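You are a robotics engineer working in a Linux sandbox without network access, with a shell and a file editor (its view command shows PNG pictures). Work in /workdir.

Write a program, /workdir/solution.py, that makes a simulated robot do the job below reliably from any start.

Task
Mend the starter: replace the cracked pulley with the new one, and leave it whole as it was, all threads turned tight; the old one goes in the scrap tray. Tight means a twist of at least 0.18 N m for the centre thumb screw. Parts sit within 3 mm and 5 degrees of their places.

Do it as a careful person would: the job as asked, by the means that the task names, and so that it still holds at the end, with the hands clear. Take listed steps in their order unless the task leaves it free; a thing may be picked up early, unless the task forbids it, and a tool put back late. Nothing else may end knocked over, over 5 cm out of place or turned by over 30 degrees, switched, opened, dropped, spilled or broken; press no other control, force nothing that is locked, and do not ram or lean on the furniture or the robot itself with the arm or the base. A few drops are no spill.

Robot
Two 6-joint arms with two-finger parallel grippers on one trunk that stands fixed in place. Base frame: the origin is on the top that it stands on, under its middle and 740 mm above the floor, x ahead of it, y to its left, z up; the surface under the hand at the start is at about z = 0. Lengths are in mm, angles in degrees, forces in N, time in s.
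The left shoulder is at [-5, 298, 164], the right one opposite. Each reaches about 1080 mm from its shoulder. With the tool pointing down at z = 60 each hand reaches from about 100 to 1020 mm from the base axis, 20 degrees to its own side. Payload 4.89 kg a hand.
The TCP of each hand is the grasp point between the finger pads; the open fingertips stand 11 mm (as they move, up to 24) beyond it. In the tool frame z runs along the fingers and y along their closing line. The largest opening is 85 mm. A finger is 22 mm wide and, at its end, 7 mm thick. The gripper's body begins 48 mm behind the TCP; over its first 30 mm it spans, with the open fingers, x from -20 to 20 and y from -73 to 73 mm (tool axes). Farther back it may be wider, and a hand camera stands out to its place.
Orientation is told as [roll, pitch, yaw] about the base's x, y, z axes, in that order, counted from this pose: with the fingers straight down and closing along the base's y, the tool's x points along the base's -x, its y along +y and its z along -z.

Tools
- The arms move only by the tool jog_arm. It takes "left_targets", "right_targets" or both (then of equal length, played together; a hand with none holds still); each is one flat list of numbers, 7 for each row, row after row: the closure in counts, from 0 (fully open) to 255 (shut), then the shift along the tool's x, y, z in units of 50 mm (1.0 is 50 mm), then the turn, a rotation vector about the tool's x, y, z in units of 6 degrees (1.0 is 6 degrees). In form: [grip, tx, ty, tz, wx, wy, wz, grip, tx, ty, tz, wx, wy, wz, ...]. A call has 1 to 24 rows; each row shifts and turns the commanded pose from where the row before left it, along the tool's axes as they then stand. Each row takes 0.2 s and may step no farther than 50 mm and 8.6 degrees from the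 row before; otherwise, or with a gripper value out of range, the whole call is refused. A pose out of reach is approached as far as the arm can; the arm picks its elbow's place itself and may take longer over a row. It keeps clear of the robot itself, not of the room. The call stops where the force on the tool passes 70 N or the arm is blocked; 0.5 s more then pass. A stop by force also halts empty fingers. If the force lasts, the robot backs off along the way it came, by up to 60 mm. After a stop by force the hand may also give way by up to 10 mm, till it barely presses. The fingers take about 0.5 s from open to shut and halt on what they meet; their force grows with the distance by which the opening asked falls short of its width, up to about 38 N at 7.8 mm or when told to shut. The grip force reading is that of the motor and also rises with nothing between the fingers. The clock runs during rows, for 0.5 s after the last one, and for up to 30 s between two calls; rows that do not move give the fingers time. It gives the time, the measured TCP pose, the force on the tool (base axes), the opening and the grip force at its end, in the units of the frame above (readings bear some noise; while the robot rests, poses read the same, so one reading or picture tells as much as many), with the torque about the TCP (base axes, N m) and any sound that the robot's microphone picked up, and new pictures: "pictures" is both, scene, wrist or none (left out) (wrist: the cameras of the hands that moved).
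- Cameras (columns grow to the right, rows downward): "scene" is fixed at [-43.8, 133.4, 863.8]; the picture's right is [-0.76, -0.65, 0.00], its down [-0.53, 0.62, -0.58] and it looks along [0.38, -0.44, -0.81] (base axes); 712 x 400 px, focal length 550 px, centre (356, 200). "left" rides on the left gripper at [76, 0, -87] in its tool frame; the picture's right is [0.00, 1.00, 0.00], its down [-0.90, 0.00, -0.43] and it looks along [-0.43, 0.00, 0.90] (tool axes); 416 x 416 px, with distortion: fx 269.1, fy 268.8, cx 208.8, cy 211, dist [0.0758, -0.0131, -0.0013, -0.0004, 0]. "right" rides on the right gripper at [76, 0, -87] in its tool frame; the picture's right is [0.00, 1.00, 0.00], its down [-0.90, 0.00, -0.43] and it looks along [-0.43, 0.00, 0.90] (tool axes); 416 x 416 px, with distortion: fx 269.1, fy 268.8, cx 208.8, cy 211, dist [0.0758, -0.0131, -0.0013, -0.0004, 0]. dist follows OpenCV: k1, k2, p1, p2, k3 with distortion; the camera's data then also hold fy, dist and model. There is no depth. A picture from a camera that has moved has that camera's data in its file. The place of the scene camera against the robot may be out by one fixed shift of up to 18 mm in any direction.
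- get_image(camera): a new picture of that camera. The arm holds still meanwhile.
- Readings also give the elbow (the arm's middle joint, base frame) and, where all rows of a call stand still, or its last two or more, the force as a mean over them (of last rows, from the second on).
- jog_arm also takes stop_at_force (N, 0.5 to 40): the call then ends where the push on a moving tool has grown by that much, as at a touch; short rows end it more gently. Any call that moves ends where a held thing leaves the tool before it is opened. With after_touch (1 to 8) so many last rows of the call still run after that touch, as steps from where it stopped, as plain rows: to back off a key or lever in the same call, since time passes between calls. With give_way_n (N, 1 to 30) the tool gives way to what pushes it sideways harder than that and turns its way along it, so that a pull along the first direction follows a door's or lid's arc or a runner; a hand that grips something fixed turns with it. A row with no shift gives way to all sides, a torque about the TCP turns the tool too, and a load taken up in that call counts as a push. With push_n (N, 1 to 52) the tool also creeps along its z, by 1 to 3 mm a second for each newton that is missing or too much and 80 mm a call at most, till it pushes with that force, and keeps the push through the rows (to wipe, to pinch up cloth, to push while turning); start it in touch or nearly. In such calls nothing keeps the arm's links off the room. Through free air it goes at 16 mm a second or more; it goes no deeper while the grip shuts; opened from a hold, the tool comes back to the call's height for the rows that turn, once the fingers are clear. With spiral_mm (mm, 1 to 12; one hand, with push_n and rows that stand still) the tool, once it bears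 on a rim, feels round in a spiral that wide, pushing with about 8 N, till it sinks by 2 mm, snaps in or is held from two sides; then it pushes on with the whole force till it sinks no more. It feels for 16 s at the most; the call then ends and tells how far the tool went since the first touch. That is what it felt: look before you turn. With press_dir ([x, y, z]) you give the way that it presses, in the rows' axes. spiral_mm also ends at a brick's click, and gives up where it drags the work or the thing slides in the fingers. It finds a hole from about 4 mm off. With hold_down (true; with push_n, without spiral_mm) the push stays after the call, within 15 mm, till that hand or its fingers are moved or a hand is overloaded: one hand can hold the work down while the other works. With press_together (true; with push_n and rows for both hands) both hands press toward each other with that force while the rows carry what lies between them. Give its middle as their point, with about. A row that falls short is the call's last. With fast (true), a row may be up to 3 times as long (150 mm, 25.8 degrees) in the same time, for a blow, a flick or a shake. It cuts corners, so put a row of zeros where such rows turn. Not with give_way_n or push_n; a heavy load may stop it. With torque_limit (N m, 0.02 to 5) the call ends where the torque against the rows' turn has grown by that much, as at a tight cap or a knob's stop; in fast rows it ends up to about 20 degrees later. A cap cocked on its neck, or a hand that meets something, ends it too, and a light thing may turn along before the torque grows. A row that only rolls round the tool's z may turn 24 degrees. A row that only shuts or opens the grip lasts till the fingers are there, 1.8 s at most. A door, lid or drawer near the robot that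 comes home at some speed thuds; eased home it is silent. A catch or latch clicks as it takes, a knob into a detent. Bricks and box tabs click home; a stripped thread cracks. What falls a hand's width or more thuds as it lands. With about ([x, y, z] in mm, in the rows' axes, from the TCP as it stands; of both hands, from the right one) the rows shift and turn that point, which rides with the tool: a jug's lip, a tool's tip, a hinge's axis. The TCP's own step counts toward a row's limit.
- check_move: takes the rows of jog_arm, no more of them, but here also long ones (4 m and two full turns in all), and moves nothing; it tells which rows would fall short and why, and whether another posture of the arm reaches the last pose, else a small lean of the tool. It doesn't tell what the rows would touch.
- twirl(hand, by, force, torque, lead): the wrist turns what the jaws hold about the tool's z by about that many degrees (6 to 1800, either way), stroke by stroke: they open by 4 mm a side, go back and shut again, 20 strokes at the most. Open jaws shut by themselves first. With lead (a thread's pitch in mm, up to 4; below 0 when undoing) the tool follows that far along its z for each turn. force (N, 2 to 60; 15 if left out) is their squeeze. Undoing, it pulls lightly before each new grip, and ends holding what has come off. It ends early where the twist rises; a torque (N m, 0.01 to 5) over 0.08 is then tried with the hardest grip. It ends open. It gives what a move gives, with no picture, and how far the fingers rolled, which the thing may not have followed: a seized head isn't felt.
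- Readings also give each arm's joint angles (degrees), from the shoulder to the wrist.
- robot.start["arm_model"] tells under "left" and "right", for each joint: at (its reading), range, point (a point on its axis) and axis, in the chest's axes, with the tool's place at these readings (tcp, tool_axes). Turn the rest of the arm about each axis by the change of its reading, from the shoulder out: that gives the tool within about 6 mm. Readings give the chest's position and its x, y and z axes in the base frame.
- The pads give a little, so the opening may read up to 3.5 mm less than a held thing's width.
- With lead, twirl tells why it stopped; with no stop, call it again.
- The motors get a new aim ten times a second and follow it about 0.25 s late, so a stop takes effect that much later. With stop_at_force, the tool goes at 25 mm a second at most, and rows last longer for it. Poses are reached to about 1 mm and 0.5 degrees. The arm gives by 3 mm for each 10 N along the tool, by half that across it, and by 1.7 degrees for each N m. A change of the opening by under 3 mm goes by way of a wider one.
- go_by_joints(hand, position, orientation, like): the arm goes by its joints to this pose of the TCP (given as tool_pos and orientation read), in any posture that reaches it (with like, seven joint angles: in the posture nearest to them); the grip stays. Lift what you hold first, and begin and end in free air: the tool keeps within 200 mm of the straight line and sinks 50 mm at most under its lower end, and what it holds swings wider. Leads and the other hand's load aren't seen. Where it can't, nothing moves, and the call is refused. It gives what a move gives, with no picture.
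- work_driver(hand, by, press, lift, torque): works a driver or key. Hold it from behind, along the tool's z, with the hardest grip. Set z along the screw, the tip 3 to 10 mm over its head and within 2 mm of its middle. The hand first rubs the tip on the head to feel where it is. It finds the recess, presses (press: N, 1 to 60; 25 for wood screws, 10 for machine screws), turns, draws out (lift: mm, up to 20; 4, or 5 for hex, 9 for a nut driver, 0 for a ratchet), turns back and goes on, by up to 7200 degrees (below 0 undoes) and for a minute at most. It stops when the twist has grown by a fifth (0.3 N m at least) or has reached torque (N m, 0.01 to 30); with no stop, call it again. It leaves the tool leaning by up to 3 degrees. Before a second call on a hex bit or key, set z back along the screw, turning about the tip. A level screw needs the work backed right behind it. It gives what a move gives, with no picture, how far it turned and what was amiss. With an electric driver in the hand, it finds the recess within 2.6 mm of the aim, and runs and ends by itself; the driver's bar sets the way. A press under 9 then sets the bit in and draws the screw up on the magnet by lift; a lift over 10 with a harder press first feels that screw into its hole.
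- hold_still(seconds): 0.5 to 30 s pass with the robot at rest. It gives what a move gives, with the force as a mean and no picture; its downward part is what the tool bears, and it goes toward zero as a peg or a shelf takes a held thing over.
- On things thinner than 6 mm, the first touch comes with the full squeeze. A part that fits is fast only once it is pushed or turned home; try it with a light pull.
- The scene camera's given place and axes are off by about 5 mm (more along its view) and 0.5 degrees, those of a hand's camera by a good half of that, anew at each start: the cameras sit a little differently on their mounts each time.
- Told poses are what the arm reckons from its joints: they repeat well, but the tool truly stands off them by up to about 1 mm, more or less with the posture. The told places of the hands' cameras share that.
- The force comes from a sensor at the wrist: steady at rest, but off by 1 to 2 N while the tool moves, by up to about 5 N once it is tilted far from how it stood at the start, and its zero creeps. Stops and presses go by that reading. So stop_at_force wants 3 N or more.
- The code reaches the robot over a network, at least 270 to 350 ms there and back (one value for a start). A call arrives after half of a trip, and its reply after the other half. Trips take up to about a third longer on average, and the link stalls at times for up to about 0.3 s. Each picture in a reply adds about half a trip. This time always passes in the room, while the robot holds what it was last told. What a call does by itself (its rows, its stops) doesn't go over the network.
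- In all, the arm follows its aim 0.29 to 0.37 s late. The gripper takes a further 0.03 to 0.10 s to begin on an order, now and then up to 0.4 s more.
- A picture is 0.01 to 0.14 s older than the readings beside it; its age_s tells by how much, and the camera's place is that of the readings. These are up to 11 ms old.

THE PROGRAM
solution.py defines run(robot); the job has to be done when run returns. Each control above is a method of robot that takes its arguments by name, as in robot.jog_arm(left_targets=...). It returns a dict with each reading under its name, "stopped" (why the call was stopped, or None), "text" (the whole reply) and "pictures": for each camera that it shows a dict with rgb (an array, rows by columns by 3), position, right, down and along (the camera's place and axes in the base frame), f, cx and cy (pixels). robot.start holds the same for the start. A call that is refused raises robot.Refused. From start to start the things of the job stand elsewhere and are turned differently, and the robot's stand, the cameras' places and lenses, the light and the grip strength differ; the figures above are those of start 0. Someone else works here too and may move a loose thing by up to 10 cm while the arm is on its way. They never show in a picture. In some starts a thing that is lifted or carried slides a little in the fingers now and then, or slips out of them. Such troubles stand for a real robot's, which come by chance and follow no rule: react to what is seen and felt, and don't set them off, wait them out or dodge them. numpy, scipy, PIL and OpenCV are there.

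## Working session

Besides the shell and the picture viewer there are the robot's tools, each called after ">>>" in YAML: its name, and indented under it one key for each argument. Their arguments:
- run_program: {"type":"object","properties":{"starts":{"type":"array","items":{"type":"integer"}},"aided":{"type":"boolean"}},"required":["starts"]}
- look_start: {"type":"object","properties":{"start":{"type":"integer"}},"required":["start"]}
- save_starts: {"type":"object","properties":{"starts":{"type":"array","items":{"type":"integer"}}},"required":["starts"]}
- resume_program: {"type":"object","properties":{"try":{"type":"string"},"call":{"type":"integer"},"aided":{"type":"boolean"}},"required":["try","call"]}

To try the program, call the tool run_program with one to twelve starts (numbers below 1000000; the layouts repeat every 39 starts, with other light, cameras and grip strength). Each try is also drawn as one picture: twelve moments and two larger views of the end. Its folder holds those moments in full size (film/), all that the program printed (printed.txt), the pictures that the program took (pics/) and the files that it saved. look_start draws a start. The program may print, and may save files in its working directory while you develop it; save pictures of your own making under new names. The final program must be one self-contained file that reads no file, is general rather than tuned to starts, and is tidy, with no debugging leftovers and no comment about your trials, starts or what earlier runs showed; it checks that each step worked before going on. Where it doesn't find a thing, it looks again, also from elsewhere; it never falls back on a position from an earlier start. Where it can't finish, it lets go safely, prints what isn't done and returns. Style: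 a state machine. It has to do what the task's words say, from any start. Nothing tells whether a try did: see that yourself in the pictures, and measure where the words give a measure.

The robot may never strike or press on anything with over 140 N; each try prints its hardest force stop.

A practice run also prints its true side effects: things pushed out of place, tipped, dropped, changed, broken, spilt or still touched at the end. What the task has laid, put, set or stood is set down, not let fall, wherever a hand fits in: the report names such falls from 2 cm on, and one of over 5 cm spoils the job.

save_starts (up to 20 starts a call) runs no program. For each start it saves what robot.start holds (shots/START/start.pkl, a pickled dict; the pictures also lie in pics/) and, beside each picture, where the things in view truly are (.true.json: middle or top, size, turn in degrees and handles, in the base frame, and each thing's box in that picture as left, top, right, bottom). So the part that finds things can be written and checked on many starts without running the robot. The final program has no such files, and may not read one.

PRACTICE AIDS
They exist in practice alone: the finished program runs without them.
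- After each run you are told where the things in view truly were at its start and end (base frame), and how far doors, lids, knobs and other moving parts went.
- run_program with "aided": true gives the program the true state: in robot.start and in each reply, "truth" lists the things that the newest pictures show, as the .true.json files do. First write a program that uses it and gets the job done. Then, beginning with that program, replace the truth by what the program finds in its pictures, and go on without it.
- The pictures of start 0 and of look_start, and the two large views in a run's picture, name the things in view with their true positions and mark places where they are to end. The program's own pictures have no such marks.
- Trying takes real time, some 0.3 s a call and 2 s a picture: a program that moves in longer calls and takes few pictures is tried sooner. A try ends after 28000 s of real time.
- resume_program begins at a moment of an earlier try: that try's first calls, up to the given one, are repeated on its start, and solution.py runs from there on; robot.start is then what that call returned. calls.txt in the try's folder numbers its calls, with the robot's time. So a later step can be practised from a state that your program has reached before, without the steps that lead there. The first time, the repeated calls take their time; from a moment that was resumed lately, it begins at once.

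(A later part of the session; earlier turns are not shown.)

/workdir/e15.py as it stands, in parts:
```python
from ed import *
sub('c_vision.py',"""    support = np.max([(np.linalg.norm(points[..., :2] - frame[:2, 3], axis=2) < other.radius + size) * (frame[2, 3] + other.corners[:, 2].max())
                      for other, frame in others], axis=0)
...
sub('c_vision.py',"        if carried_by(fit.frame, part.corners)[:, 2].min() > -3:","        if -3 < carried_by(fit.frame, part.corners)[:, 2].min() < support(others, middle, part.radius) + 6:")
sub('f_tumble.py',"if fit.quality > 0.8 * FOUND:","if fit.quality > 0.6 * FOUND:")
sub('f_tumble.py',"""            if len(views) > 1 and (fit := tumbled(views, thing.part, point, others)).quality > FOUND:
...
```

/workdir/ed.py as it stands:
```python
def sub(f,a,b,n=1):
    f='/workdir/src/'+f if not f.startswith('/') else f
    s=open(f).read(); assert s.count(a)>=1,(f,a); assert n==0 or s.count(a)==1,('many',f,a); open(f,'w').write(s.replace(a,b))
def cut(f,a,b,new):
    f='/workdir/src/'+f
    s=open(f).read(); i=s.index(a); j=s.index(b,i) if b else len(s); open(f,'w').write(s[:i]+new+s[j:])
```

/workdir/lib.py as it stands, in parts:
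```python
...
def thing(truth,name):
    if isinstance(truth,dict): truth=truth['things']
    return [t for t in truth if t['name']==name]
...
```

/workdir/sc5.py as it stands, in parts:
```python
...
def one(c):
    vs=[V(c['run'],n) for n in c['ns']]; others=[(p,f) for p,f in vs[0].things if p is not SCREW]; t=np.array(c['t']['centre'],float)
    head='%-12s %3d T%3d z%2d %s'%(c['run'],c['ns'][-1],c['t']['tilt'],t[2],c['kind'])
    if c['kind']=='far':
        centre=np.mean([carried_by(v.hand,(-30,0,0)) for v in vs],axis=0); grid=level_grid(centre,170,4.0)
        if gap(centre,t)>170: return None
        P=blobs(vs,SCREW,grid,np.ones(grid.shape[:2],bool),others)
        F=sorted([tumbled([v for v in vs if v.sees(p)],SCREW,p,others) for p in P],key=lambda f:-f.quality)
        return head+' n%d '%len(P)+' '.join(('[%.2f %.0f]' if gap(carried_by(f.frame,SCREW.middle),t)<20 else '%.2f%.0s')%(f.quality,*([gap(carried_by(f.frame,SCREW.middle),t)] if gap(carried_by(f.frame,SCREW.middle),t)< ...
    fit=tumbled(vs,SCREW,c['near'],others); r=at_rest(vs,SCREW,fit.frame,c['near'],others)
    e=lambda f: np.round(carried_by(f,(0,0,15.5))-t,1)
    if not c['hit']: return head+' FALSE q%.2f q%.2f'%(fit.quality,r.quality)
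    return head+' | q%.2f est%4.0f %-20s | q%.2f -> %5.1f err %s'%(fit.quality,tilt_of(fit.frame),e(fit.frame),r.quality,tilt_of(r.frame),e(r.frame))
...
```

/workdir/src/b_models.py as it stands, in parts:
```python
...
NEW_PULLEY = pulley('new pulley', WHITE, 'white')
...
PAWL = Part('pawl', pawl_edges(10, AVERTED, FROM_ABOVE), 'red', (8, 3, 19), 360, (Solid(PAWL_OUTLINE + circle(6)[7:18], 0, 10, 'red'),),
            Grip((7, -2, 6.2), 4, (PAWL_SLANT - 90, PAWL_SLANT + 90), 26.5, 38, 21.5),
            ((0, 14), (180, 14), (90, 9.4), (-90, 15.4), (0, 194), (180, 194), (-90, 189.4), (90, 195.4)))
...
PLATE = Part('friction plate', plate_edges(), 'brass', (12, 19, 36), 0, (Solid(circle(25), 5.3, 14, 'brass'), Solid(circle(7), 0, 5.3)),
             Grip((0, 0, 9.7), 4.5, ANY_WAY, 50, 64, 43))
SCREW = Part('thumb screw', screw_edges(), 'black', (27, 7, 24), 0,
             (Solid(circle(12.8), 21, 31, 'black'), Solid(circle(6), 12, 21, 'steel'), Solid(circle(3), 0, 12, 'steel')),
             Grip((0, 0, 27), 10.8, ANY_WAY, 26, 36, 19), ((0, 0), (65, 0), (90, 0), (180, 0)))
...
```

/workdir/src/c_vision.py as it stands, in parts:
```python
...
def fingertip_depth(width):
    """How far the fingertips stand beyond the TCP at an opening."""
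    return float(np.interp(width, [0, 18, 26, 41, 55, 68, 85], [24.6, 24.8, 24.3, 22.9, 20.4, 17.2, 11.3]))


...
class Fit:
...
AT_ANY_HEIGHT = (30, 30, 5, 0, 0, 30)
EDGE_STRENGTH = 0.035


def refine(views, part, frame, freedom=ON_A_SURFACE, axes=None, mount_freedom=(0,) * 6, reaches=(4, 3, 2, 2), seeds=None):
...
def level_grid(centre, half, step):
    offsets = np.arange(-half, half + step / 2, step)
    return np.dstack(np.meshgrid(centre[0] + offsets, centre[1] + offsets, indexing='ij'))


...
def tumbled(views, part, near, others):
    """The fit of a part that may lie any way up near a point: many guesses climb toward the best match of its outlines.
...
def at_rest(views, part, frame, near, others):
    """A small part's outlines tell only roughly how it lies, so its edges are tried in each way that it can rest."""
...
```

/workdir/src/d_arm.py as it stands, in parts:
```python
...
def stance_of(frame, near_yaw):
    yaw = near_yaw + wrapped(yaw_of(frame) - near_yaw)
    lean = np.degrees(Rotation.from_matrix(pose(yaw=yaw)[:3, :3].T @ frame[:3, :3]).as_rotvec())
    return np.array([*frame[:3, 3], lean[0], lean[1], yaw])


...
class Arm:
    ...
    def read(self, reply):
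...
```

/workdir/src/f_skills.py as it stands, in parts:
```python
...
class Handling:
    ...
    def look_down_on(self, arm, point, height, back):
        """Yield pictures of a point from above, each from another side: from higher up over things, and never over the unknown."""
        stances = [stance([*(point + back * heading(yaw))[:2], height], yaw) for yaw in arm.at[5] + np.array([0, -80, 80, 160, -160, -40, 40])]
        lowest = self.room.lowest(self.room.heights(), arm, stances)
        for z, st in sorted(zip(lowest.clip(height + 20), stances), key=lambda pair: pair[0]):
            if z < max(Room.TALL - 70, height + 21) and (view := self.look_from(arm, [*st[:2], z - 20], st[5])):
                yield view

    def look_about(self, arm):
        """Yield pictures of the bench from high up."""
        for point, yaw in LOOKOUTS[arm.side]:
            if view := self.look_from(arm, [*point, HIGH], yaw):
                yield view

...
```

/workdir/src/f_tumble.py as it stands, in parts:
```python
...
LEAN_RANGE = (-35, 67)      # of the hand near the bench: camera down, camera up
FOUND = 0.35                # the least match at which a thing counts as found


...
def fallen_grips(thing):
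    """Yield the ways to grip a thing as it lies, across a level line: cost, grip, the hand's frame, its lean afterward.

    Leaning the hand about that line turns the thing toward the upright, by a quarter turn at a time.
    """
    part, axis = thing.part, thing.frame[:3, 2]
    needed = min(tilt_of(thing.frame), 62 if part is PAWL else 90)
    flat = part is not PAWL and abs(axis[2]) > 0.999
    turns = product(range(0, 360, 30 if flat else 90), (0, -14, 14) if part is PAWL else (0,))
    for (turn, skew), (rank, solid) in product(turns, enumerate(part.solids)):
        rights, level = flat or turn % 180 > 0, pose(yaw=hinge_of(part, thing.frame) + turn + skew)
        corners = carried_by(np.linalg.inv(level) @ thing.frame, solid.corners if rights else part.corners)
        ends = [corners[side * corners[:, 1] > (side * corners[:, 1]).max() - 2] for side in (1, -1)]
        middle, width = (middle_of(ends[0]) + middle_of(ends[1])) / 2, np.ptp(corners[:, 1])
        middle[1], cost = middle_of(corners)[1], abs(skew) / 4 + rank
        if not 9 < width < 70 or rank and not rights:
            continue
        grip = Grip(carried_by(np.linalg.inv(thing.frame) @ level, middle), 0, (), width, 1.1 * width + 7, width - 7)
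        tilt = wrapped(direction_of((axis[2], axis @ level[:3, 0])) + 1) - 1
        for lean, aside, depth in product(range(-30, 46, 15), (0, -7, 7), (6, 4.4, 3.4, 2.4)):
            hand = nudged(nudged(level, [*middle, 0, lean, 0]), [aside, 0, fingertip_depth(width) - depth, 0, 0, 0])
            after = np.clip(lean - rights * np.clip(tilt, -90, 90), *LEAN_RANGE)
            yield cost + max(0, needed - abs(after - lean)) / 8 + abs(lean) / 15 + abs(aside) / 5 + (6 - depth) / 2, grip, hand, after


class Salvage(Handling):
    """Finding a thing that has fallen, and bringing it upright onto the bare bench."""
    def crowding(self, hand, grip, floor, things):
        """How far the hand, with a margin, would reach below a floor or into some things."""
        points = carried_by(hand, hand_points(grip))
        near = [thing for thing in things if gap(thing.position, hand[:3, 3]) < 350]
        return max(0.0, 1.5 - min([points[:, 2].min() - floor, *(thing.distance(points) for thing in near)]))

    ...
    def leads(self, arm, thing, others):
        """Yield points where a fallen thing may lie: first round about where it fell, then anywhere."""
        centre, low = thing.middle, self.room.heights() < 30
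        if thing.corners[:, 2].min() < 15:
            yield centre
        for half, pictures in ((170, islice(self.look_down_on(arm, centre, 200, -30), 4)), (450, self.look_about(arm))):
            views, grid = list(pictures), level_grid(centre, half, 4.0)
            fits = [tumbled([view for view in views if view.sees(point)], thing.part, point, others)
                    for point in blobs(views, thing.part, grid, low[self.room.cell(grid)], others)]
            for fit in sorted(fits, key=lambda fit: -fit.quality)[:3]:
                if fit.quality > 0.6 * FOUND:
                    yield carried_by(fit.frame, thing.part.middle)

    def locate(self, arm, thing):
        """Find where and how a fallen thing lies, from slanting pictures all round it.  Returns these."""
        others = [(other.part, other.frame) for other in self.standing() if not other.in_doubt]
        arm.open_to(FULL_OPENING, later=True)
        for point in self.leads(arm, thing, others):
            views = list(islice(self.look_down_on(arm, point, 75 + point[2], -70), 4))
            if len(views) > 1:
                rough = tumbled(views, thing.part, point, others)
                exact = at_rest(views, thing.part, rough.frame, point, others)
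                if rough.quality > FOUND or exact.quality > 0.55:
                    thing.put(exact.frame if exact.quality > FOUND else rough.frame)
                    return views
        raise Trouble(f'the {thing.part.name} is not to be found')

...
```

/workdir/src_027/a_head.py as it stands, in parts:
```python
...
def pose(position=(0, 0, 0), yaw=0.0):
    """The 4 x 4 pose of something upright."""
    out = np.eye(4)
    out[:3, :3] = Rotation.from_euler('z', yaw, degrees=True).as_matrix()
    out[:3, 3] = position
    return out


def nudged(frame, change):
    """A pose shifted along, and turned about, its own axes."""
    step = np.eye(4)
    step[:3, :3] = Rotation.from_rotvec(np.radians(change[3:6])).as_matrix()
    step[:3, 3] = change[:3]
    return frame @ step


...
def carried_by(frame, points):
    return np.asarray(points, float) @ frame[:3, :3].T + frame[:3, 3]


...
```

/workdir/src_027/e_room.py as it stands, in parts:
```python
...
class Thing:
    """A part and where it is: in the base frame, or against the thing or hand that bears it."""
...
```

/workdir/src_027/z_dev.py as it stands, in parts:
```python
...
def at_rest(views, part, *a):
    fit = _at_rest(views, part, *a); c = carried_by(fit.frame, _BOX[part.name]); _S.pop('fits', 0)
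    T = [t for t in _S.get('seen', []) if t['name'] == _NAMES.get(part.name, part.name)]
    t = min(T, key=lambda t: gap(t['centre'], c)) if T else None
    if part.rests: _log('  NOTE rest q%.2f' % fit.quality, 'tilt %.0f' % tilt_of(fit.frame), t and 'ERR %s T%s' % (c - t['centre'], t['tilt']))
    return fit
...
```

```bash
cd /workdir && (time python sc5.py far '027_start(0|7|13|26)$|026_start(2|21|7)$') 2>&1 | cut -c1-150
```

```text
026_start2    14 T  0 z36 far n10 [0.26 0] 0.15 0.15 0.15 0.13 0.12 0.12 0.12 0.12 0.10
026_start2    31 T  0 z16 far n10 [0.31 1] 0.15 0.13 0.12 0.11 0.11 0.09 0.06 0.06 0.06
026_start21   14 T  0 z56 far n10 [0.28 1] 0.18 0.16 0.16 0.14 0.13 0.12 0.12 0.12 0.09
026_start7    14 T 83 z32 far n10 [0.48 11] 0.16 0.15 0.14 0.14 0.12 0.11 0.10 0.10 0.10
026_start7    35 T180 z16 far n10 [0.74 2] 0.23 0.16 0.15 0.15 0.13 0.12 0.10 0.10 0.10
027_start0    14 T  0 z16 far n10 [0.24 1] 0.22 0.17 0.16 0.13 0.12 0.10 0.10 0.10 0.09
027_start0    38 T  0 z16 far n10 [0.24 2] 0.14 0.12 0.12 0.12 0.11 0.11 0.11 0.11 0.10
027_start13   14 T  0 z19 far n10 0.17 0.17 0.15 0.14 0.13 [0.13 6] 0.11 0.11 0.11 0.10
027_start13  109 T180 z16 far n10 [0.78 1] 0.16 0.16 0.15 0.14 0.12 0.12 0.12 0.11 0.11
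027_start13  117 T180 z16 far n10 [0.86 1] 0.15 0.14 0.14 0.13 0.13 0.12 0.11 0.11 0.10
027_start26   14 T  0 z16 far n10 [0.25 1] 0.18 0.15 0.14 0.13 0.13 0.13 0.12 0.12 0.11
027_start26   27 T  0 z16 far n10 [0.30 0] 0.20 0.17 0.16 0.15 0.14 0.12 0.11 0.10 0.10
027_start7    14 T 64 z12 far n10 [0.35 8] [0.34 10] 0.28 0.16 0.16 0.14 0.11 0.11 0.10 0.09

real	4m20.505s
user	7m29.610s
sys	0m30.584s
```

```bash
cd /workdir && cat >> src/c_vision.py <<'E'
def lying(views, part, near, others):
    """The fit of a fallen part near a point: by its edges where these are clear, else by its outlines."""
    rough = tumbled(views, part, near, others)
    exact = at_rest(views, part, rough.frame, near, others)
    return Fit((exact if exact.quality > FOUND else rough).frame, max(rough.quality, exact.quality - 0.15))


E
python - <<'E'
from ed import *
sub('c_vision.py', '''EDGE_STRENGTH = 0.035
''', '''EDGE_STRENGTH = 0.035
FOUND = 0.35        # the least match at which a fallen thing counts as found
''')
sub('f_tumble.py', '''FOUND = 0.35                # the least match at which a thing counts as found
''', '')
sub('f_tumble.py', '''            fits = [tumbled([view''', '''            fits = [lying([view''')
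sub('f_tumble.py', '''            if len(views) > 1:
                rough = tumbled(views, thing.part, point, others)
                exact = at_rest(views, thing.part, rough.frame, point, others)
                if rough.quality > FOUND or exact.quality > 0.55:
                    thing.put(exact.frame if exact.quality > FOUND else rough.frame)
                    return views
''', '''            if len(views) > 1 and (fit := lying(views, thing.part, point, others)).quality > FOUND:
                thing.put(fit.frame)
                return views
''')
E
sed -i 's/F=sorted(\[tumbled(/F=sorted([lying(/' sc5.py; tail -30 src/c_vision.py | head -20; (time python sc5.py far '027_start(0|7|13)$') 2>&1 | cut -c1-150
```

```text
    hinge = np.cross(frame[2, :3], (0, 0, 1))
    if abs(change) < 9:
        frame = nudged(frame, [0, 0, 0, *(change * hinge / (np.linalg.norm(hinge) + 1e-9))])
    return Fit(nudged(frame, [*-part.middle, 0, 0, 0]), scores.max())


def hinge_of(part, frame):
    """The direction of the level line about which a fallen part has rolled over."""
    return direction_of(frame[:3, :3] @ heading(PAWL_SLANT)) if part is PAWL else direction_of(frame[:3, 2]) + 90


def at_rest(views, part, frame, near, others):
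    """A small part's outlines tell only roughly how it lies, so its edges are tried in each way that it can rest."""
    fits = [Fit(frame, 0.0)]
    for (roll, turn), middle, sunk in product(part.rests, (carried_by(frame, part.middle), near), (0, 4, 8)):
        axes = pose(middle - [0, 0, sunk], hinge_of(part, frame))
        guess = nudged(nudged(axes, [0, 0, 0, roll, 0, 0]) @ pose(yaw=turn), [*-part.middle, 0, 0, 0])
        fit = refine(views, LOOSE_PAWL if part is PAWL else part, guess, (3, 3, 3, 0, 0, 15), axes, reaches=(5, 4, 3, 2, 2))
        if -3 < carried_by(fit.frame, part.corners)[:, 2].min() < support(others, middle, part.radius) + 6:
            fits.append(fit)
027_start0    14 T  0 z16 far n10 [0.69 1] 0.26 0.22 0.18 0.17 0.16 0.13 0.10 0.10 0.10
027_start0    38 T  0 z16 far n10 [0.85 1] 0.54 0.25 0.14 0.12 0.12 0.11 0.11 0.11 0.10
027_start13   14 T  0 z19 far n10 0.20 0.18 0.16 [0.16 6] 0.15 0.14 0.13 0.11 0.11 0.11
027_start13  109 T180 z16 far n10 [0.79 0] 0.32 0.29 0.26 0.15 0.14 0.12 0.12 0.12 0.11
027_start13  117 T180 z16 far n10 [0.86 1] 0.34 0.17 0.16 0.15 0.14 0.14 0.13 0.13 0.11
027_start7    14 T 64 z12 far n10 [0.47 8] [0.35 8] 0.32 0.20 0.19 0.19 0.16 0.11 0.10 0.09

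real	2m20.986s
user	4m22.125s
sys	0m13.886s
```

```bash
cd /workdir && python - <<'E'
from ed import *
sub('f_tumble.py', '''        for half, pictures in ((170, islice(self.look_down_on(arm, centre, 200, -30), 4)), (450, self.look_about(arm))):
            views, grid = list(pictures), level_grid(centre, half, 4.0)
''', '''        for half, pictures in ((170, islice(self.look_down_on(arm, centre, 200, -30), 4)),
                               (110, islice(self.look_down_on(arm, centre, 130, -90), 5)), (400, self.look_about(arm))):
            views, grid = list(pictures), level_grid(centre, half, 4.0)
''')
sub('f_tumble.py','''first round about where it fell, then anywhere.''','''round about where it fell, from above and aslant, then anywhere.''')
E
cat > t9.py <<'E'
exec(''.join(open(f'/workdir/src/{f}.py').read() for f in ('a_head','b_models','c_vision','d_arm','e_room','f_skills','f_tumble')))
np.set_printoptions(suppress=True,precision=1,linewidth=200)
import sys
def show(part,roll,turn=0):
    fr=nudged(pose((300,0,0)),[0,0,0,roll,0,0])@pose(yaw=turn); fr[2,3]-=carried_by(fr,part.corners)[:,2].min()
    th=Thing(part,fr); out=[]
    for cost,grip,hand,after in fallen_grips(th):
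        c=Salvage.crowding(None,hand,grip,-1,[th]); st=stance_of(hand,0)
        out.append((cost+10*c,c,grip.width,st[4],after,carried_by(np.linalg.inv(hand)@fr,grip.point)+[0,0,fingertip_depth(grip.width)]))
    out.sort(key=lambda o:o[0]); seen=set(); print(part.name,roll)
    for o in out:
        k=(round(o[2]),round(o[3]),round(o[4]))
        if k not in seen and len(seen)<6: seen.add(k); print('   cost %.1f crowd %.1f w %.1f lean %.0f -> %.0f'%o[:5],o[5])
show(SCREW,180);show(SCREW,65);show(SCREW,90);show(PAWL,180,14);show(PAWL,90,9.4);show(PLATE,180);show(NEW_PULLEY,180)
E
python t9.py
```

```text
thumb screw 180
   cost 3.7 crowd 0.0 w 25.6 lean 0 -> 67 [0.  0.  4.4]
   cost 4.7 crowd 0.0 w 25.6 lean -15 -> 67 [-7.   0.   3.4]
   cost 5.2 crowd 0.0 w 25.6 lean -30 -> 60 [-7.   0.   2.4]
   cost 5.7 crowd 0.0 w 12.0 lean 0 -> 67 [0.  0.  2.4]
   cost 8.5 crowd 0.0 w 25.6 lean 15 -> 67 [7.  0.  3.4]
   cost 9.7 crowd 0.4 w 12.0 lean -15 -> 67 [-7.  -0.   2.4]
thumb screw 65
   cost 0.0 crowd 0.0 w 25.6 lean 0 -> 65 [-0. -0.  6.]
   cost 1.0 crowd 0.0 w 25.6 lean -15 -> 50 [-0. -0.  6.]
   cost 2.0 crowd 0.0 w 25.6 lean -30 -> 35 [-0. -0.  6.]
   cost 2.0 crowd 0.0 w 25.6 lean 30 -> -35 [0. 0. 6.]
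   cost 2.6 crowd 0.0 w 25.6 lean 15 -> 67 [-0. -0.  6.]
   cost 2.9 crowd 0.0 w 25.6 lean 15 -> -35 [0. 0. 6.]
thumb screw 90
   cost 2.0 crowd 0.0 w 25.6 lean -15 -> 67 [ 0. -0.  6.]
   cost 2.0 crowd 0.0 w 25.6 lean -30 -> 60 [ 0. -0.  6.]
   cost 2.9 crowd 0.0 w 25.6 lean 0 -> 67 [ 0. -0.  6.]
   cost 4.2 crowd 0.0 w 25.6 lean 45 -> -35 [0. 0. 6.]
   cost 5.1 crowd 0.0 w 25.6 lean 30 -> -35 [0. 0. 6.]
   cost 5.7 crowd 0.0 w 25.6 lean 15 -> 67 [-0. -0.  6.]
pawl 180
   cost 0.8 crowd 0.0 w 26.9 lean 0 -> 67 [ 0.  -0.   4.4]
   cost 3.7 crowd 0.0 w 26.9 lean -15 -> 67 [-7.  -0.   3.4]
   cost 4.3 crowd 0.0 w 26.2 lean 0 -> 67 [ 0.  -0.   4.4]
   cost 5.0 crowd 0.0 w 26.9 lean 15 -> 67 [ 7.  -0.   3.4]
   cost 5.2 crowd 0.0 w 26.9 lean -30 -> 60 [-7.  -0.   2.4]
   cost 7.2 crowd 0.0 w 26.2 lean -15 -> 67 [-7.  -0.   3.4]
pawl 90
   cost 1.3 crowd 0.0 w 26.7 lean 0 -> 67 [ 0.  -0.   3.4]
   cost 4.2 crowd 0.0 w 26.7 lean -15 -> 67 [-7.  -0.   2.4]
   cost 4.7 crowd 0.0 w 26.7 lean 0 -> -35 [-0.   0.   3.4]
   cost 4.8 crowd 0.0 w 28.3 lean 0 -> 67 [0.  0.  3.4]
   cost 5.2 crowd 0.0 w 26.7 lean -30 -> 60 [-7.  -0.   2.4]
   cost 5.2 crowd 0.0 w 26.7 lean 30 -> -35 [7.  0.  2.4]
friction plate 180
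   cost 4.2 crowd 0.0 w 50.0 lean 0 -> 67 [0.  0.  3.4]
   cost 5.2 crowd 0.0 w 50.0 lean -15 -> 67 [-7.   0.   2.4]
   cost 7.5 crowd 0.2 w 50.0 lean -30 -> 60 [-7.  -0.   2.4]
   cost 9.0 crowd 0.0 w 50.0 lean 15 -> 67 [7.  0.  2.4]
   cost 14.1 crowd 0.2 w 50.0 lean 30 -> 67 [ 7.  -0.   2.4]
   cost 18.2 crowd 1.2 w 14.0 lean 0 -> 67 [-0.  -0.   2.4]
new pulley 180
   cost 15.8 crowd 1.1 w 57.0 lean 0 -> 67 [7. 0. 6.]
   cost 23.4 crowd 1.9 w 57.0 lean -15 -> 67 [ 7. -0.  6.]
   cost 27.1 crowd 1.9 w 57.0 lean 15 -> 67 [-7. -0.  6.]
   cost 29.0 crowd 2.5 w 57.0 lean -30 -> 60 [ 7. -0.  6.]
   cost 35.7 crowd 2.5 w 57.0 lean 30 -> 67 [-7. -0.  6.]
   cost 43.6 crowd 3.0 w 57.0 lean 45 -> 67 [-7.  0.  6.]
```

```bash
cd /workdir && python - <<'E'
from ed import *
sub('f_tumble.py', '''            yield cost + max(0, needed - abs(after - lean)) / 8 + abs(lean) / 15''', '''            missing = max(0, needed - abs(after - lean)) / 8
            yield cost + missing + missing ** 2 / 3 + abs(lean) / 15''')
E
python t9.py | head -22; cat >> src/z_dev.py <<'E'
E
sed -i "s/if part.rests: _log('  NOTE rest/if part.rests and views[0].hand[2, 3] < 125: _log('  NOTE rest/" src/z_dev.py; ./build.sh y_drop y_screw; python dry.py 2>&1 | tail -3
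```

```text
thumb screw 180
   cost 5.0 crowd 0.0 w 25.6 lean -15 -> 67 [-7.   0.   3.4]
   cost 5.2 crowd 0.0 w 25.6 lean -30 -> 60 [-7.   0.   2.4]
   cost 6.4 crowd 0.0 w 25.6 lean 0 -> 67 [0.  0.  4.4]
   cost 8.4 crowd 0.0 w 12.0 lean 0 -> 67 [0.  0.  2.4]
   cost 10.1 crowd 0.4 w 12.0 lean -15 -> 67 [-7.  -0.   2.4]
   cost 16.0 crowd 0.0 w 25.6 lean 15 -> 67 [7.  0.  3.4]
thumb screw 65
   cost 0.0 crowd 0.0 w 25.6 lean 0 -> 65 [-0. -0.  6.]
   cost 1.0 crowd 0.0 w 25.6 lean -15 -> 50 [-0. -0.  6.]
   cost 2.0 crowd 0.0 w 25.6 lean -30 -> 35 [-0. -0.  6.]
   cost 2.0 crowd 0.0 w 25.6 lean 30 -> -35 [0. 0. 6.]
   cost 3.0 crowd 0.0 w 25.6 lean 45 -> -20 [0. 0. 6.]
   cost 3.5 crowd 0.0 w 25.6 lean 15 -> 67 [-0. -0.  6.]
thumb screw 90
   cost 2.0 crowd 0.0 w 25.6 lean -30 -> 60 [ 0. -0.  6.]
   cost 2.3 crowd 0.0 w 25.6 lean -15 -> 67 [ 0. -0.  6.]
   cost 4.8 crowd 0.0 w 25.6 lean 45 -> -35 [0. 0. 6.]
   cost 5.6 crowd 0.0 w 25.6 lean 0 -> 67 [ 0. -0.  6.]
   cost 7.2 crowd 0.0 w 12.0 lean 45 -> -35 [7. 0. 6.]
   cost 8.4 crowd 0.0 w 25.6 lean 30 -> -35 [0. 0. 6.]
pawl 180
1907 solution.py
   (300, -190) 130.0 wrist -110 12
   (480, -650) 89.99999999999999 wrist -135 3
   (470, -200) 130.0 wrist -119 11
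```

>>> run_program:
  starts: [39,46,52,60,42,56]
  aided: true

```text
start 39: the program ran to its end; ended at 426 s after 176 calls; force stops 0; side effects: none; picture: runs/031_start39/film.png
truly, at the start (base frame, mm): recoil starter housing middle [256.0, -400.0, 24.0], turned -75.0 degrees; new pulley middle [174.0, -210.0, 16.0], turned -164.0 degrees; starter pawl middle [247.0, -395.0, 39.0], turned 105.0 degrees; friction plate middle [266.0, -397.0, 47.0], turned -75.0 degrees; centre thumb screw middle [266.0, -397.0, 50.0], turned -75.0 degrees; cracked pulley middle [266.0, -397.0, 28.0], turned -75.0 degrees; scrap top [260.0, -590.0, 4.0], turned -90.0 degrees; case thumb nut middle [379.0, 25.0, 8.0], turned -90.0 degrees; case thumb nut middle [317.0, 25.0, 8.0], turned -90.0 degrees; screw stand middle [345.0, -180.0, 10.0], turned -90.0 degrees; case thumb nut middle [255.0, 25.0, 8.0], turned -90.0 degrees; gear case cover middle [362.0, 177.0, 22.0], turned -90.0 degrees; scrap tray middle [260.0, -590.0, 14.0], turned -90.0 degrees; leaflet middle [537.0, -409.0, 133.0], turned -95.0 degrees
truly, at the end (base frame, mm): recoil starter housing middle [256.0, -400.0, 24.0], turned -75.0 degrees; new pulley middle [174.0, -210.0, 16.0], turned -164.0 degrees; starter pawl middle [247.0, -395.0, 39.0], turned 105.0 degrees; friction plate middle [265.0, -398.0, 47.0], turned -120.0 degrees; centre thumb screw middle [345.0, -180.0, 24.0], turned -64.0 degrees; cracked pulley middle [265.0, -397.0, 28.0], turned -75.0 degrees; screw stand middle [345.0, -180.0, 10.0], turned -90.0 degrees; case thumb nut middle [255.0, 25.0, 8.0], turned -90.0 degrees; leaflet middle [537.0, -409.0, 133.0], turned -95.0 degrees; gear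 case cover middle [362.0, 177.0, 22.0], turned -90.0 degrees; scrap tray middle [260.0, -590.0, 14.0], turned -90.0 degrees
stow_screw: the thumb screw slipped out of the fingers
stow_screw: the thumb screw slipped out of the fingers

start 46: the program ran to its end; ended at 841 s after 365 calls; force stops 0; side effects: none; picture: runs/031_start46/film.png
truly, at the start (base frame, mm): recoil starter housing middle [305.0, -320.0, 24.0], turned -90.0 degrees; new pulley middle [143.0, -118.0, 16.0], turned 161.0 degrees; starter pawl middle [297.0, -313.0, 39.0], turned 90.0 degrees; friction plate middle [315.0, -320.0, 47.0], turned -90.0 degrees; centre thumb screw middle [315.0, -320.0, 50.0], turned -90.0 degrees; cracked pulley middle [315.0, -320.0, 28.0], turned -90.0 degrees; scrap top [310.0, -540.0, 4.0], turned -90.0 degrees; case thumb nut middle [429.0, 75.0, 8.0], turned -90.0 degrees; screw stand middle [395.0, -130.0, 10.0], turned -90.0 degrees; case thumb nut middle [367.0, 75.0, 8.0], turned -90.0 degrees; leaflet middle [598.0, -325.0, 133.0], turned -97.0 degrees; case thumb nut middle [305.0, 75.0, 8.0], turned -90.0 degrees; gear case cover middle [412.0, 227.0, 22.0], turned -90.0 degrees; scrap tray middle [310.0, -540.0, 14.0], turned -90.0 degrees
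truly, at the end (base frame, mm): recoil starter housing middle [305.0, -320.0, 24.0], turned -90.0 degrees; new pulley middle [143.0, -118.0, 16.0], turned 161.0 degrees; starter pawl middle [297.0, -314.0, 39.0], turned 90.0 degrees; friction plate middle [315.0, -320.0, 47.0], turned -92.0 degrees; centre thumb screw middle [396.0, -130.0, 24.0], turned 3.0 degrees; cracked pulley middle [315.0, -320.0, 28.0], turned -90.0 degrees; scrap top [310.0, -540.0, 4.0], turned -90.0 degrees; screw stand middle [395.0, -130.0, 10.0], turned -90.0 degrees; case thumb nut middle [367.0, 75.0, 8.0], turned -90.0 degrees; case thumb nut middle [429.0, 75.0, 8.0], turned -90.0 degrees; case thumb nut middle [305.0, 75.0, 8.0], turned -90.0 degrees; leaflet middle [598.0, -325.0, 133.0], turned -97.0 degrees; gear case cover middle [412.0, 227.0, 22.0], turned -90.0 degrees; scrap tray middle [310.0, -540.0, 14.0], turned -90.0 degrees
stow_screw: the thumb screw slipped out of the fingers
stow_screw: the thumb screw slipped out of the fingers

start 52: the program ran to its end; ended at 395 s after 162 calls; force stops 0; side effects: none; picture: runs/031_start52/film.png
truly, at the start (base frame, mm): recoil starter housing middle [305.0, -320.0, 24.0], turned -90.0 degrees; new pulley middle [188.0, -153.0, 16.0], turned 143.0 degrees; starter pawl middle [333.0, -327.0, 39.0], turned -90.0 degrees; starter pawl middle [297.0, -313.0, 39.0], turned 90.0 degrees; friction plate middle [315.0, -320.0, 47.0], turned -90.0 degrees; centre thumb screw middle [315.0, -320.0, 50.0], turned -90.0 degrees; cracked pulley middle [315.0, -320.0, 28.0], turned -90.0 degrees; scrap top [310.0, -540.0, 4.0], turned -90.0 degrees; case thumb nut middle [429.0, 75.0, 8.0], turned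 -90.0 degrees; scrap tray middle [310.0, -540.0, 14.0], turned -90.0 degrees; screw stand middle [395.0, -130.0, 10.0], turned -90.0 degrees; leaflet middle [581.0, -334.0, 133.0], turned -97.0 degrees; case thumb nut middle [367.0, 75.0, 8.0], turned -90.0 degrees; case thumb nut middle [305.0, 75.0, 8.0], turned -90.0 degrees; gear case cover middle [412.0, 227.0, 22.0], turned -90.0 degrees
truly, at the end (base frame, mm): recoil starter housing middle [317.0, -329.0, 24.0], turned 10.0 degrees; new pulley middle [188.0, -153.0, 16.0], turned 143.0 degrees; starter pawl middle [320.0, -301.0, 39.0], turned 9.0 degrees; friction plate middle [316.0, -319.0, 47.0], turned -4.0 degrees; centre thumb screw middle [394.0, -130.0, 24.0], turned -23.0 degrees; cracked pulley middle [315.0, -319.0, 28.0], turned 8.0 degrees; scrap top [310.0, -540.0, 4.0], turned -90.0 degrees; screw stand middle [395.0, -129.0, 10.0], turned -90.0 degrees; leaflet middle [581.0, -334.0, 133.0], turned -97.0 degrees; scrap tray middle [310.0, -540.0, 14.0], turned -90.0 degrees
stow_screw: the thumb screw slipped out of the fingers
stow_screw: the thumb screw slipped out of the fingers

start 60: the program ran to its end; ended at 677 s after 320 calls; force stops 0; side effects: none; picture: runs/031_start60/film.png
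truly, at the start (base frame, mm): recoil starter housing middle [305.0, -320.0, 24.0], turned -90.0 degrees; new pulley middle [199.0, -113.0, 16.0], turned 137.0 degrees; friction plate middle [315.0, -320.0, 47.0], turned -90.0 degrees; centre thumb screw middle [315.0, -320.0, 50.0], turned -90.0 degrees; cracked pulley middle [315.0, -320.0, 28.0], turned -90.0 degrees; scrap top [310.0, -540.0, 4.0], turned -90.0 degrees; case thumb nut middle [429.0, 75.0, 8.0], turned -90.0 degrees; screw stand middle [395.0, -130.0, 10.0], turned -90.0 degrees; scrap tray middle [310.0, -540.0, 14.0], turned -90.0 degrees; case thumb nut middle [367.0, 75.0, 8.0], turned -90.0 degrees; leaflet middle [571.0, -363.0, 133.0], turned -96.0 degrees; case thumb nut middle [305.0, 75.0, 8.0], turned -90.0 degrees; upper handle shell middle [323.0, -1118.0, 7.0], turned -86.0 degrees; gear case cover middle [412.0, 227.0, 22.0], turned -90.0 degrees
truly, at the end (base frame, mm): recoil starter housing middle [304.0, -321.0, 24.0], turned -90.0 degrees; new pulley middle [199.0, -113.0, 16.0], turned 137.0 degrees; starter pawl middle [296.0, -315.0, 39.0], turned 92.0 degrees; friction plate middle [322.0, -306.0, 45.0], turned -94.0 degrees; centre thumb screw middle [305.0, -177.0, 9.0], turned 145.0 degrees; cracked pulley middle [314.0, -322.0, 28.0], turned -90.0 degrees; scrap top [310.0, -540.0, 4.0], turned -90.0 degrees; screw stand middle [395.0, -130.0, 10.0], turned -90.0 degrees; case thumb nut middle [305.0, 75.0, 8.0], turned -90.0 degrees; leaflet middle [571.0, -363.0, 133.0], turned -96.0 degrees; scrap tray middle [310.0, -540.0, 14.0], turned -90.0 degrees; case thumb nut middle [367.0, 75.0, 8.0], turned -90.0 degrees
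stow_screw: the thumb screw slipped out of the fingers
the thumb screw does not come to stand upright
Not done: fitting the new pulley; fitting the pawls; closing the starter and tightening its screw; putting the old pulley in the scrap tray

start 42: the program ran to its end; ended at 883 s after 618 calls; force stops 0; side effects: none; picture: runs/031_start42/film.png
truly, at the start (base frame, mm): recoil starter housing middle [205.0, -420.0, 24.0], turned -90.0 degrees; friction plate middle [215.0, -420.0, 47.0], turned -90.0 degrees; centre thumb screw middle [215.0, -420.0, 50.0], turned -90.0 degrees; cracked pulley middle [215.0, -420.0, 28.0], turned -90.0 degrees; scrap top [210.0, -640.0, 4.0], turned -90.0 degrees; case thumb nut middle [329.0, -25.0, 8.0], turned -90.0 degrees; gear case cover middle [312.0, 127.0, 22.0], turned -90.0 degrees; screw stand middle [295.0, -230.0, 10.0], turned -90.0 degrees; scrap tray middle [210.0, -640.0, 14.0], turned -90.0 degrees; throttle lockout lever middle [67.0, -1186.0, 10.0], turned -84.0 degrees; leaflet middle [461.0, -423.0, 133.0], turned -84.0 degrees; upper handle shell middle [223.0, -1218.0, 7.0], turned -86.0 degrees
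truly, at the end (base frame, mm): recoil starter housing middle [204.0, -421.0, 24.0], turned -90.0 degrees; new pulley middle [147.0, -214.0, 16.0], turned 28.0 degrees; centre thumb screw middle [295.0, -231.0, 24.0], turned 166.0 degrees; cracked pulley middle [214.0, -420.0, 28.0], turned -90.0 degrees; scrap top [210.0, -640.0, 4.0], turned -90.0 degrees; screw stand middle [295.0, -230.0, 10.0], turned -90.0 degrees; leaflet middle [485.0, -416.0, 133.0], turned -89.0 degrees; gear case cover middle [312.0, 127.0, 22.0], turned -90.0 degrees; scrap tray middle [210.0, -640.0, 14.0], turned -90.0 degrees
stow_screw: the thumb screw slipped out of the fingers
stow_screw: the thumb screw slipped out of the fingers

start 56: the program ran to its end; ended at 494 s after 338 calls; force stops 0; side effects: none; picture: runs/031_start56/film.png
truly, at the start (base frame, mm): recoil starter housing middle [255.0, -370.0, 24.0], turned -90.0 degrees; new pulley middle [88.0, -214.0, 16.0], turned -134.0 degrees; friction plate middle [265.0, -370.0, 47.0], turned -90.0 degrees; centre thumb screw middle [265.0, -370.0, 50.0], turned -90.0 degrees; cracked pulley middle [265.0, -370.0, 28.0], turned -90.0 degrees; scrap top [260.0, -590.0, 4.0], turned -90.0 degrees; scrap tray middle [260.0, -590.0, 14.0], turned -90.0 degrees; screw stand middle [345.0, -180.0, 10.0], turned -90.0 degrees; gear case cover middle [362.0, 177.0, 22.0], turned -90.0 degrees; throttle lockout lever middle [118.0, -1136.0, 10.0], turned -84.0 degrees; case thumb nut middle [255.0, 25.0, 8.0], turned -90.0 degrees; leaflet middle [483.0, -404.0, 133.0], turned -89.0 degrees
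truly, at the end (base frame, mm): recoil starter housing middle [255.0, -370.0, 24.0], turned -90.0 degrees; new pulley middle [88.0, -214.0, 16.0], turned -134.0 degrees; starter pawl middle [247.0, -363.0, 39.0], turned 90.0 degrees; friction plate middle [265.0, -370.0, 47.0], turned -90.0 degrees; centre thumb screw middle [247.0, -204.0, 16.0], turned -117.0 degrees; cracked pulley middle [265.0, -370.0, 28.0], turned -90.0 degrees; scrap top [260.0, -590.0, 4.0], turned -90.0 degrees; screw stand middle [345.0, -180.0, 10.0], turned -90.0 degrees; case thumb nut middle [255.0, 25.0, 8.0], turned -90.0 degrees; leaflet middle [483.0, -404.0, 133.0], turned -89.0 degrees
stow_screw: the thumb screw slipped out of the fingers
stow_screw: the thumb screw does not stay where it was seen
stow_screw: the thumb screw does not stay where it was seen
stow_screw: the fingers did not close on the thumb screw
stow_screw: the thumb screw does not stay where it was seen
stow_screw: the thumb screw does not stay where it was seen
Not done: fitting the new pulley; fitting the pawls; closing the starter and tightening its screw; putting the old pulley in the scrap tray
```

```bash
cd /workdir && python s.py 031 52 60 56 | cut -c1-200
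```

```text
== start52 t=394 chk 0 last stow_screw
    161 induced drop of thumb screw u 0.00 [ 314.9 -319.6 100.4 0.1 0. -172.6]
    164 T:stow_screw the thumb screw slipped out of the fingers
    228   loc thumb_screw v18 q0.25 [ 315.6 -313. 75.2] tilt 143 ERR [ 0.6 6. 19.2] {[315, -319, 56], T0}
    255 induced drop of thumb screw u 0.00 [ 314.4 -319.2 98. 0. -0. -104.9]
    258 T:stow_screw the thumb screw slipped out of the fingers
    328   loc thumb_screw v27 q0.24 [ 312. -323. 74.5] tilt 151 ERR [-3. -4. 18.5] {[315, -319, 56], T0}
    373 stow_screw wiggle
    381 stow_screw lower over 2.9
    385 slide thumb q1.00 [-0.6  0.  -3.5] tilt 0.2 ERR [0.1 0.6] z-0.4 yaw 0.0 tilt 0
    394 reached remove_plate
== start56 t=494 chk 0 last give_up
    146 induced drop of thumb screw u 0.69 [ 320.5 -240.3 93.1 -0. 0.1 20.8]
    151 T:stow_screw the thumb screw slipped out of the fingers
    222 rest q0.81 tilt 0 ERR [ 0.3 0.2 -1.3] T0
    222 ready True tilt 0 0.97/0.50 0.28/0.50 0.72/0.50 0.70/0.50 0.23/0.50
    222   loc thumb_screw v18 q0.33 [ 321.2 -239.3 14.2] tilt 0 ERR [ 0.2 -0.3 -1.8] {[321, -239, 16], T0}
    233 stow_screw norec thumb screw
    274 stow_screw err thumb screw ERR [1.6 0.4] z0.0 yaw 0.0 tilt 180
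    278 stow_screw norec thumb screw
    288 stow_screw err thumb screw ERR [-0.7  1.7] z0.0 yaw 0.0 tilt 180
    292 stow_screw norec thumb screw
    303 T:stow_screw the thumb screw does not stay where it was seen
    307 stow_screw norec thumb screw
    317 stow_screw err thumb screw ERR [-0.5  1.6] z0.0 yaw 0.0 tilt 180
    321 stow_screw norec thumb screw
    345 stow_screw err thumb screw ERR [-0.6  1.7] z0.0 yaw 0.0 tilt 180
    349 stow_screw norec thumb screw
    359 T:stow_screw the thumb screw does not stay where it was seen
    363 stow_screw norec thumb screw
    374 stow_screw err thumb screw ERR [-0.6  1.6] z0.0 yaw 0.0 tilt 180
    377 stow_screw err thumb screw ERR [ 0.5 10.2] z0.0 yaw 0.0 tilt 180
    381 stow_screw err thumb screw ERR [ 0.7 11.1] z0.0 yaw 0.0 tilt 180
    389 T:stow_screw the fingers did not close on the thumb screw
    392 stow_screw norec thumb screw
    402 stow_screw err thumb screw ERR [1.6 0.6] z0.0 yaw 0.0 tilt 180
    406 stow_screw norec thumb screw
    416 stow_screw err thumb screw ERR [-0.6  1.7] z0.0 yaw 0.0 tilt 180
    420 stow_screw norec thumb screw
    445 stow_screw err thumb screw ERR [-0.5  1.9] z0.0 yaw 0.0 tilt 180
    445 T:stow_screw the thumb screw does not stay where it was seen
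    449 stow_screw err thumb screw ERR [ 0.9 10.4] z0.0 yaw 0.0 tilt 180
    452 stow_screw norec thumb screw
    462 stow_screw err thumb screw ERR [1.6 0.7] z0.0 yaw 0.0 tilt 180
    466 stow_screw norec thumb screw
    476 stow_screw err thumb screw ERR [-0.5  1.8] z0.0 yaw 0.0 tilt 180
    480 stow_screw norec thumb screw
== start60 t=677 chk 1 last give_up
    154 induced drop of thumb screw u 0.13 [ 328.8 -290.2 116.8 0. -0. -171.7]
    158 T:stow_screw the thumb screw slipped out of the fingers
    235 rest q0.54 tilt 180 ERR [ 0.1 -0.6 1. ] T180
    235 ready False tilt 180
    235   loc thumb_screw v18 q0.64 [ 366. -223.2 23.3] tilt 133 ERR [ 0. -1.2 4.3] {[366, -222, 19], T180}
    254 picked w 25.6/25.6 lean -15 -> 67 in hand [-7.5 0. 3.6]
    271 set down [ 318.3 -196.8 100.1 -0.2 0.2 -119.9]
    286 rest q0.83 tilt 65 ERR [-0.2 -1.2 0.1] T64
    286 ready False tilt 65
    286   loc thumb_screw v22 q0.62 [ 320. -198.3 10.5] tilt 59 ERR [-0. -1.3 1.5] {[320, -197, 9], T64}
    308 picked w 25.6/25.6 lean 0 -> 65 in hand [0.1 0. 6.5]
    324 set down [ 307.1 -193.1 100.1 0.1 -0.2 -120. ]
    342 rest q0.81 tilt 65 ERR [ 0.2 -1. -0.2] T64
    342 ready False tilt 65
    342   loc thumb_screw v26 q0.55 [ 317.3 -172.9 9.9] tilt 59 ERR [ 0.3 -0.9 0.9] {[317, -172, 9], T64}
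    362 picked w 26.0/25.6 lean -0 -> 65 in hand [-0.1 0. 5.9]
    379 set down [ 307.3 -193.3 100.2 -0.1 0.1 -119.8]
    398 rest q0.81 tilt 65 ERR [ 0.1 -1.1 -0. ] T64
    398 ready False tilt 65
    398   loc thumb_screw v30 q0.60 [ 312.4 -171. 9.7] tilt 71 ERR [ 0.4 -1. 0.7] {[312, -170, 9], T64}
    417 picked w 26.0/25.6 lean -0 -> 65 in hand [0.1 0. 6.7]
    432 set down [ 313. -193.8 99.7 0.4 0.5 -75.3]
    450 rest q0.89 tilt 65 ERR [ 0.5 -1.8 -0.1] T64
    450 ready False tilt 65
    450   loc thumb_screw v34 q0.54 [ 308.4 -174.7 9.3] tilt 69 ERR [ 0.4 -0.7 0.3] {[308, -174, 9], T64}
    470 picked w 26.0/25.6 lean 0 -> 65 in hand [-0.1 0. 6. ]
    488 set down [ 307.5 -193.8 99.9 0.1 0.1 -120.2]
    503 rest q0.84 tilt 65 ERR [ 0.3 -0.8 -0. ] T64
    503 ready False tilt 65
    503   loc thumb_screw v38 q0.62 [ 317.7 -172.5 10.2] tilt 57 ERR [ 0.7 -0.5 1.2] {[317, -172, 9], T64}
    525 picked w 25.6/25.6 lean -0 -> 65 in hand [-0.3 0. 6.1]
    541 set down [ 306.8 -193.7 100.6 0.2 -0. -120. ]
    559 rest q0.87 tilt 65 ERR [-0.1 -0.9 -0.1] T64
    559 ready False tilt 65
    559   loc thumb_screw v42 q0.51 [ 318.3 -176.6 11.2] tilt 89 ERR [-1.7 -3.6 2.2] {[320, -173, 9], T64}
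    580 picked w 25.6/25.6 lean -0 -> 65 in hand [-0.1 -0. 6.4]
    596 set down [ 303.1 -193.4 100.4 0.1 0.2 -120.1]
    615 rest q0.86 tilt 65 ERR [ 0.4 -0.6 -0.2] T64
    615 ready False tilt 65
    615   loc thumb_screw v46 q0.50 [ 314.6 -175.5 9.2] tilt 72 ERR [ 0.6 -0.5 0.2] {[314, -175, 9], T64}
    635 picked w 25.6/25.6 lean -0 -> 65 in hand [-0.4 0. 6.4]
    650 set down [ 297.9 -192.4 100.1 0.1 -0.1 -119.9]
    669 rest q0.86 tilt 65 ERR [ 0.3 -1.4 -0.1] T64
    669 ready False tilt 65
    669   loc thumb_screw v50 q0.52 [ 305.4 -178.1 9.8] tilt 72 ERR [ 0.4 -1.1 0.8] {[305, -177, 9], T64}
```

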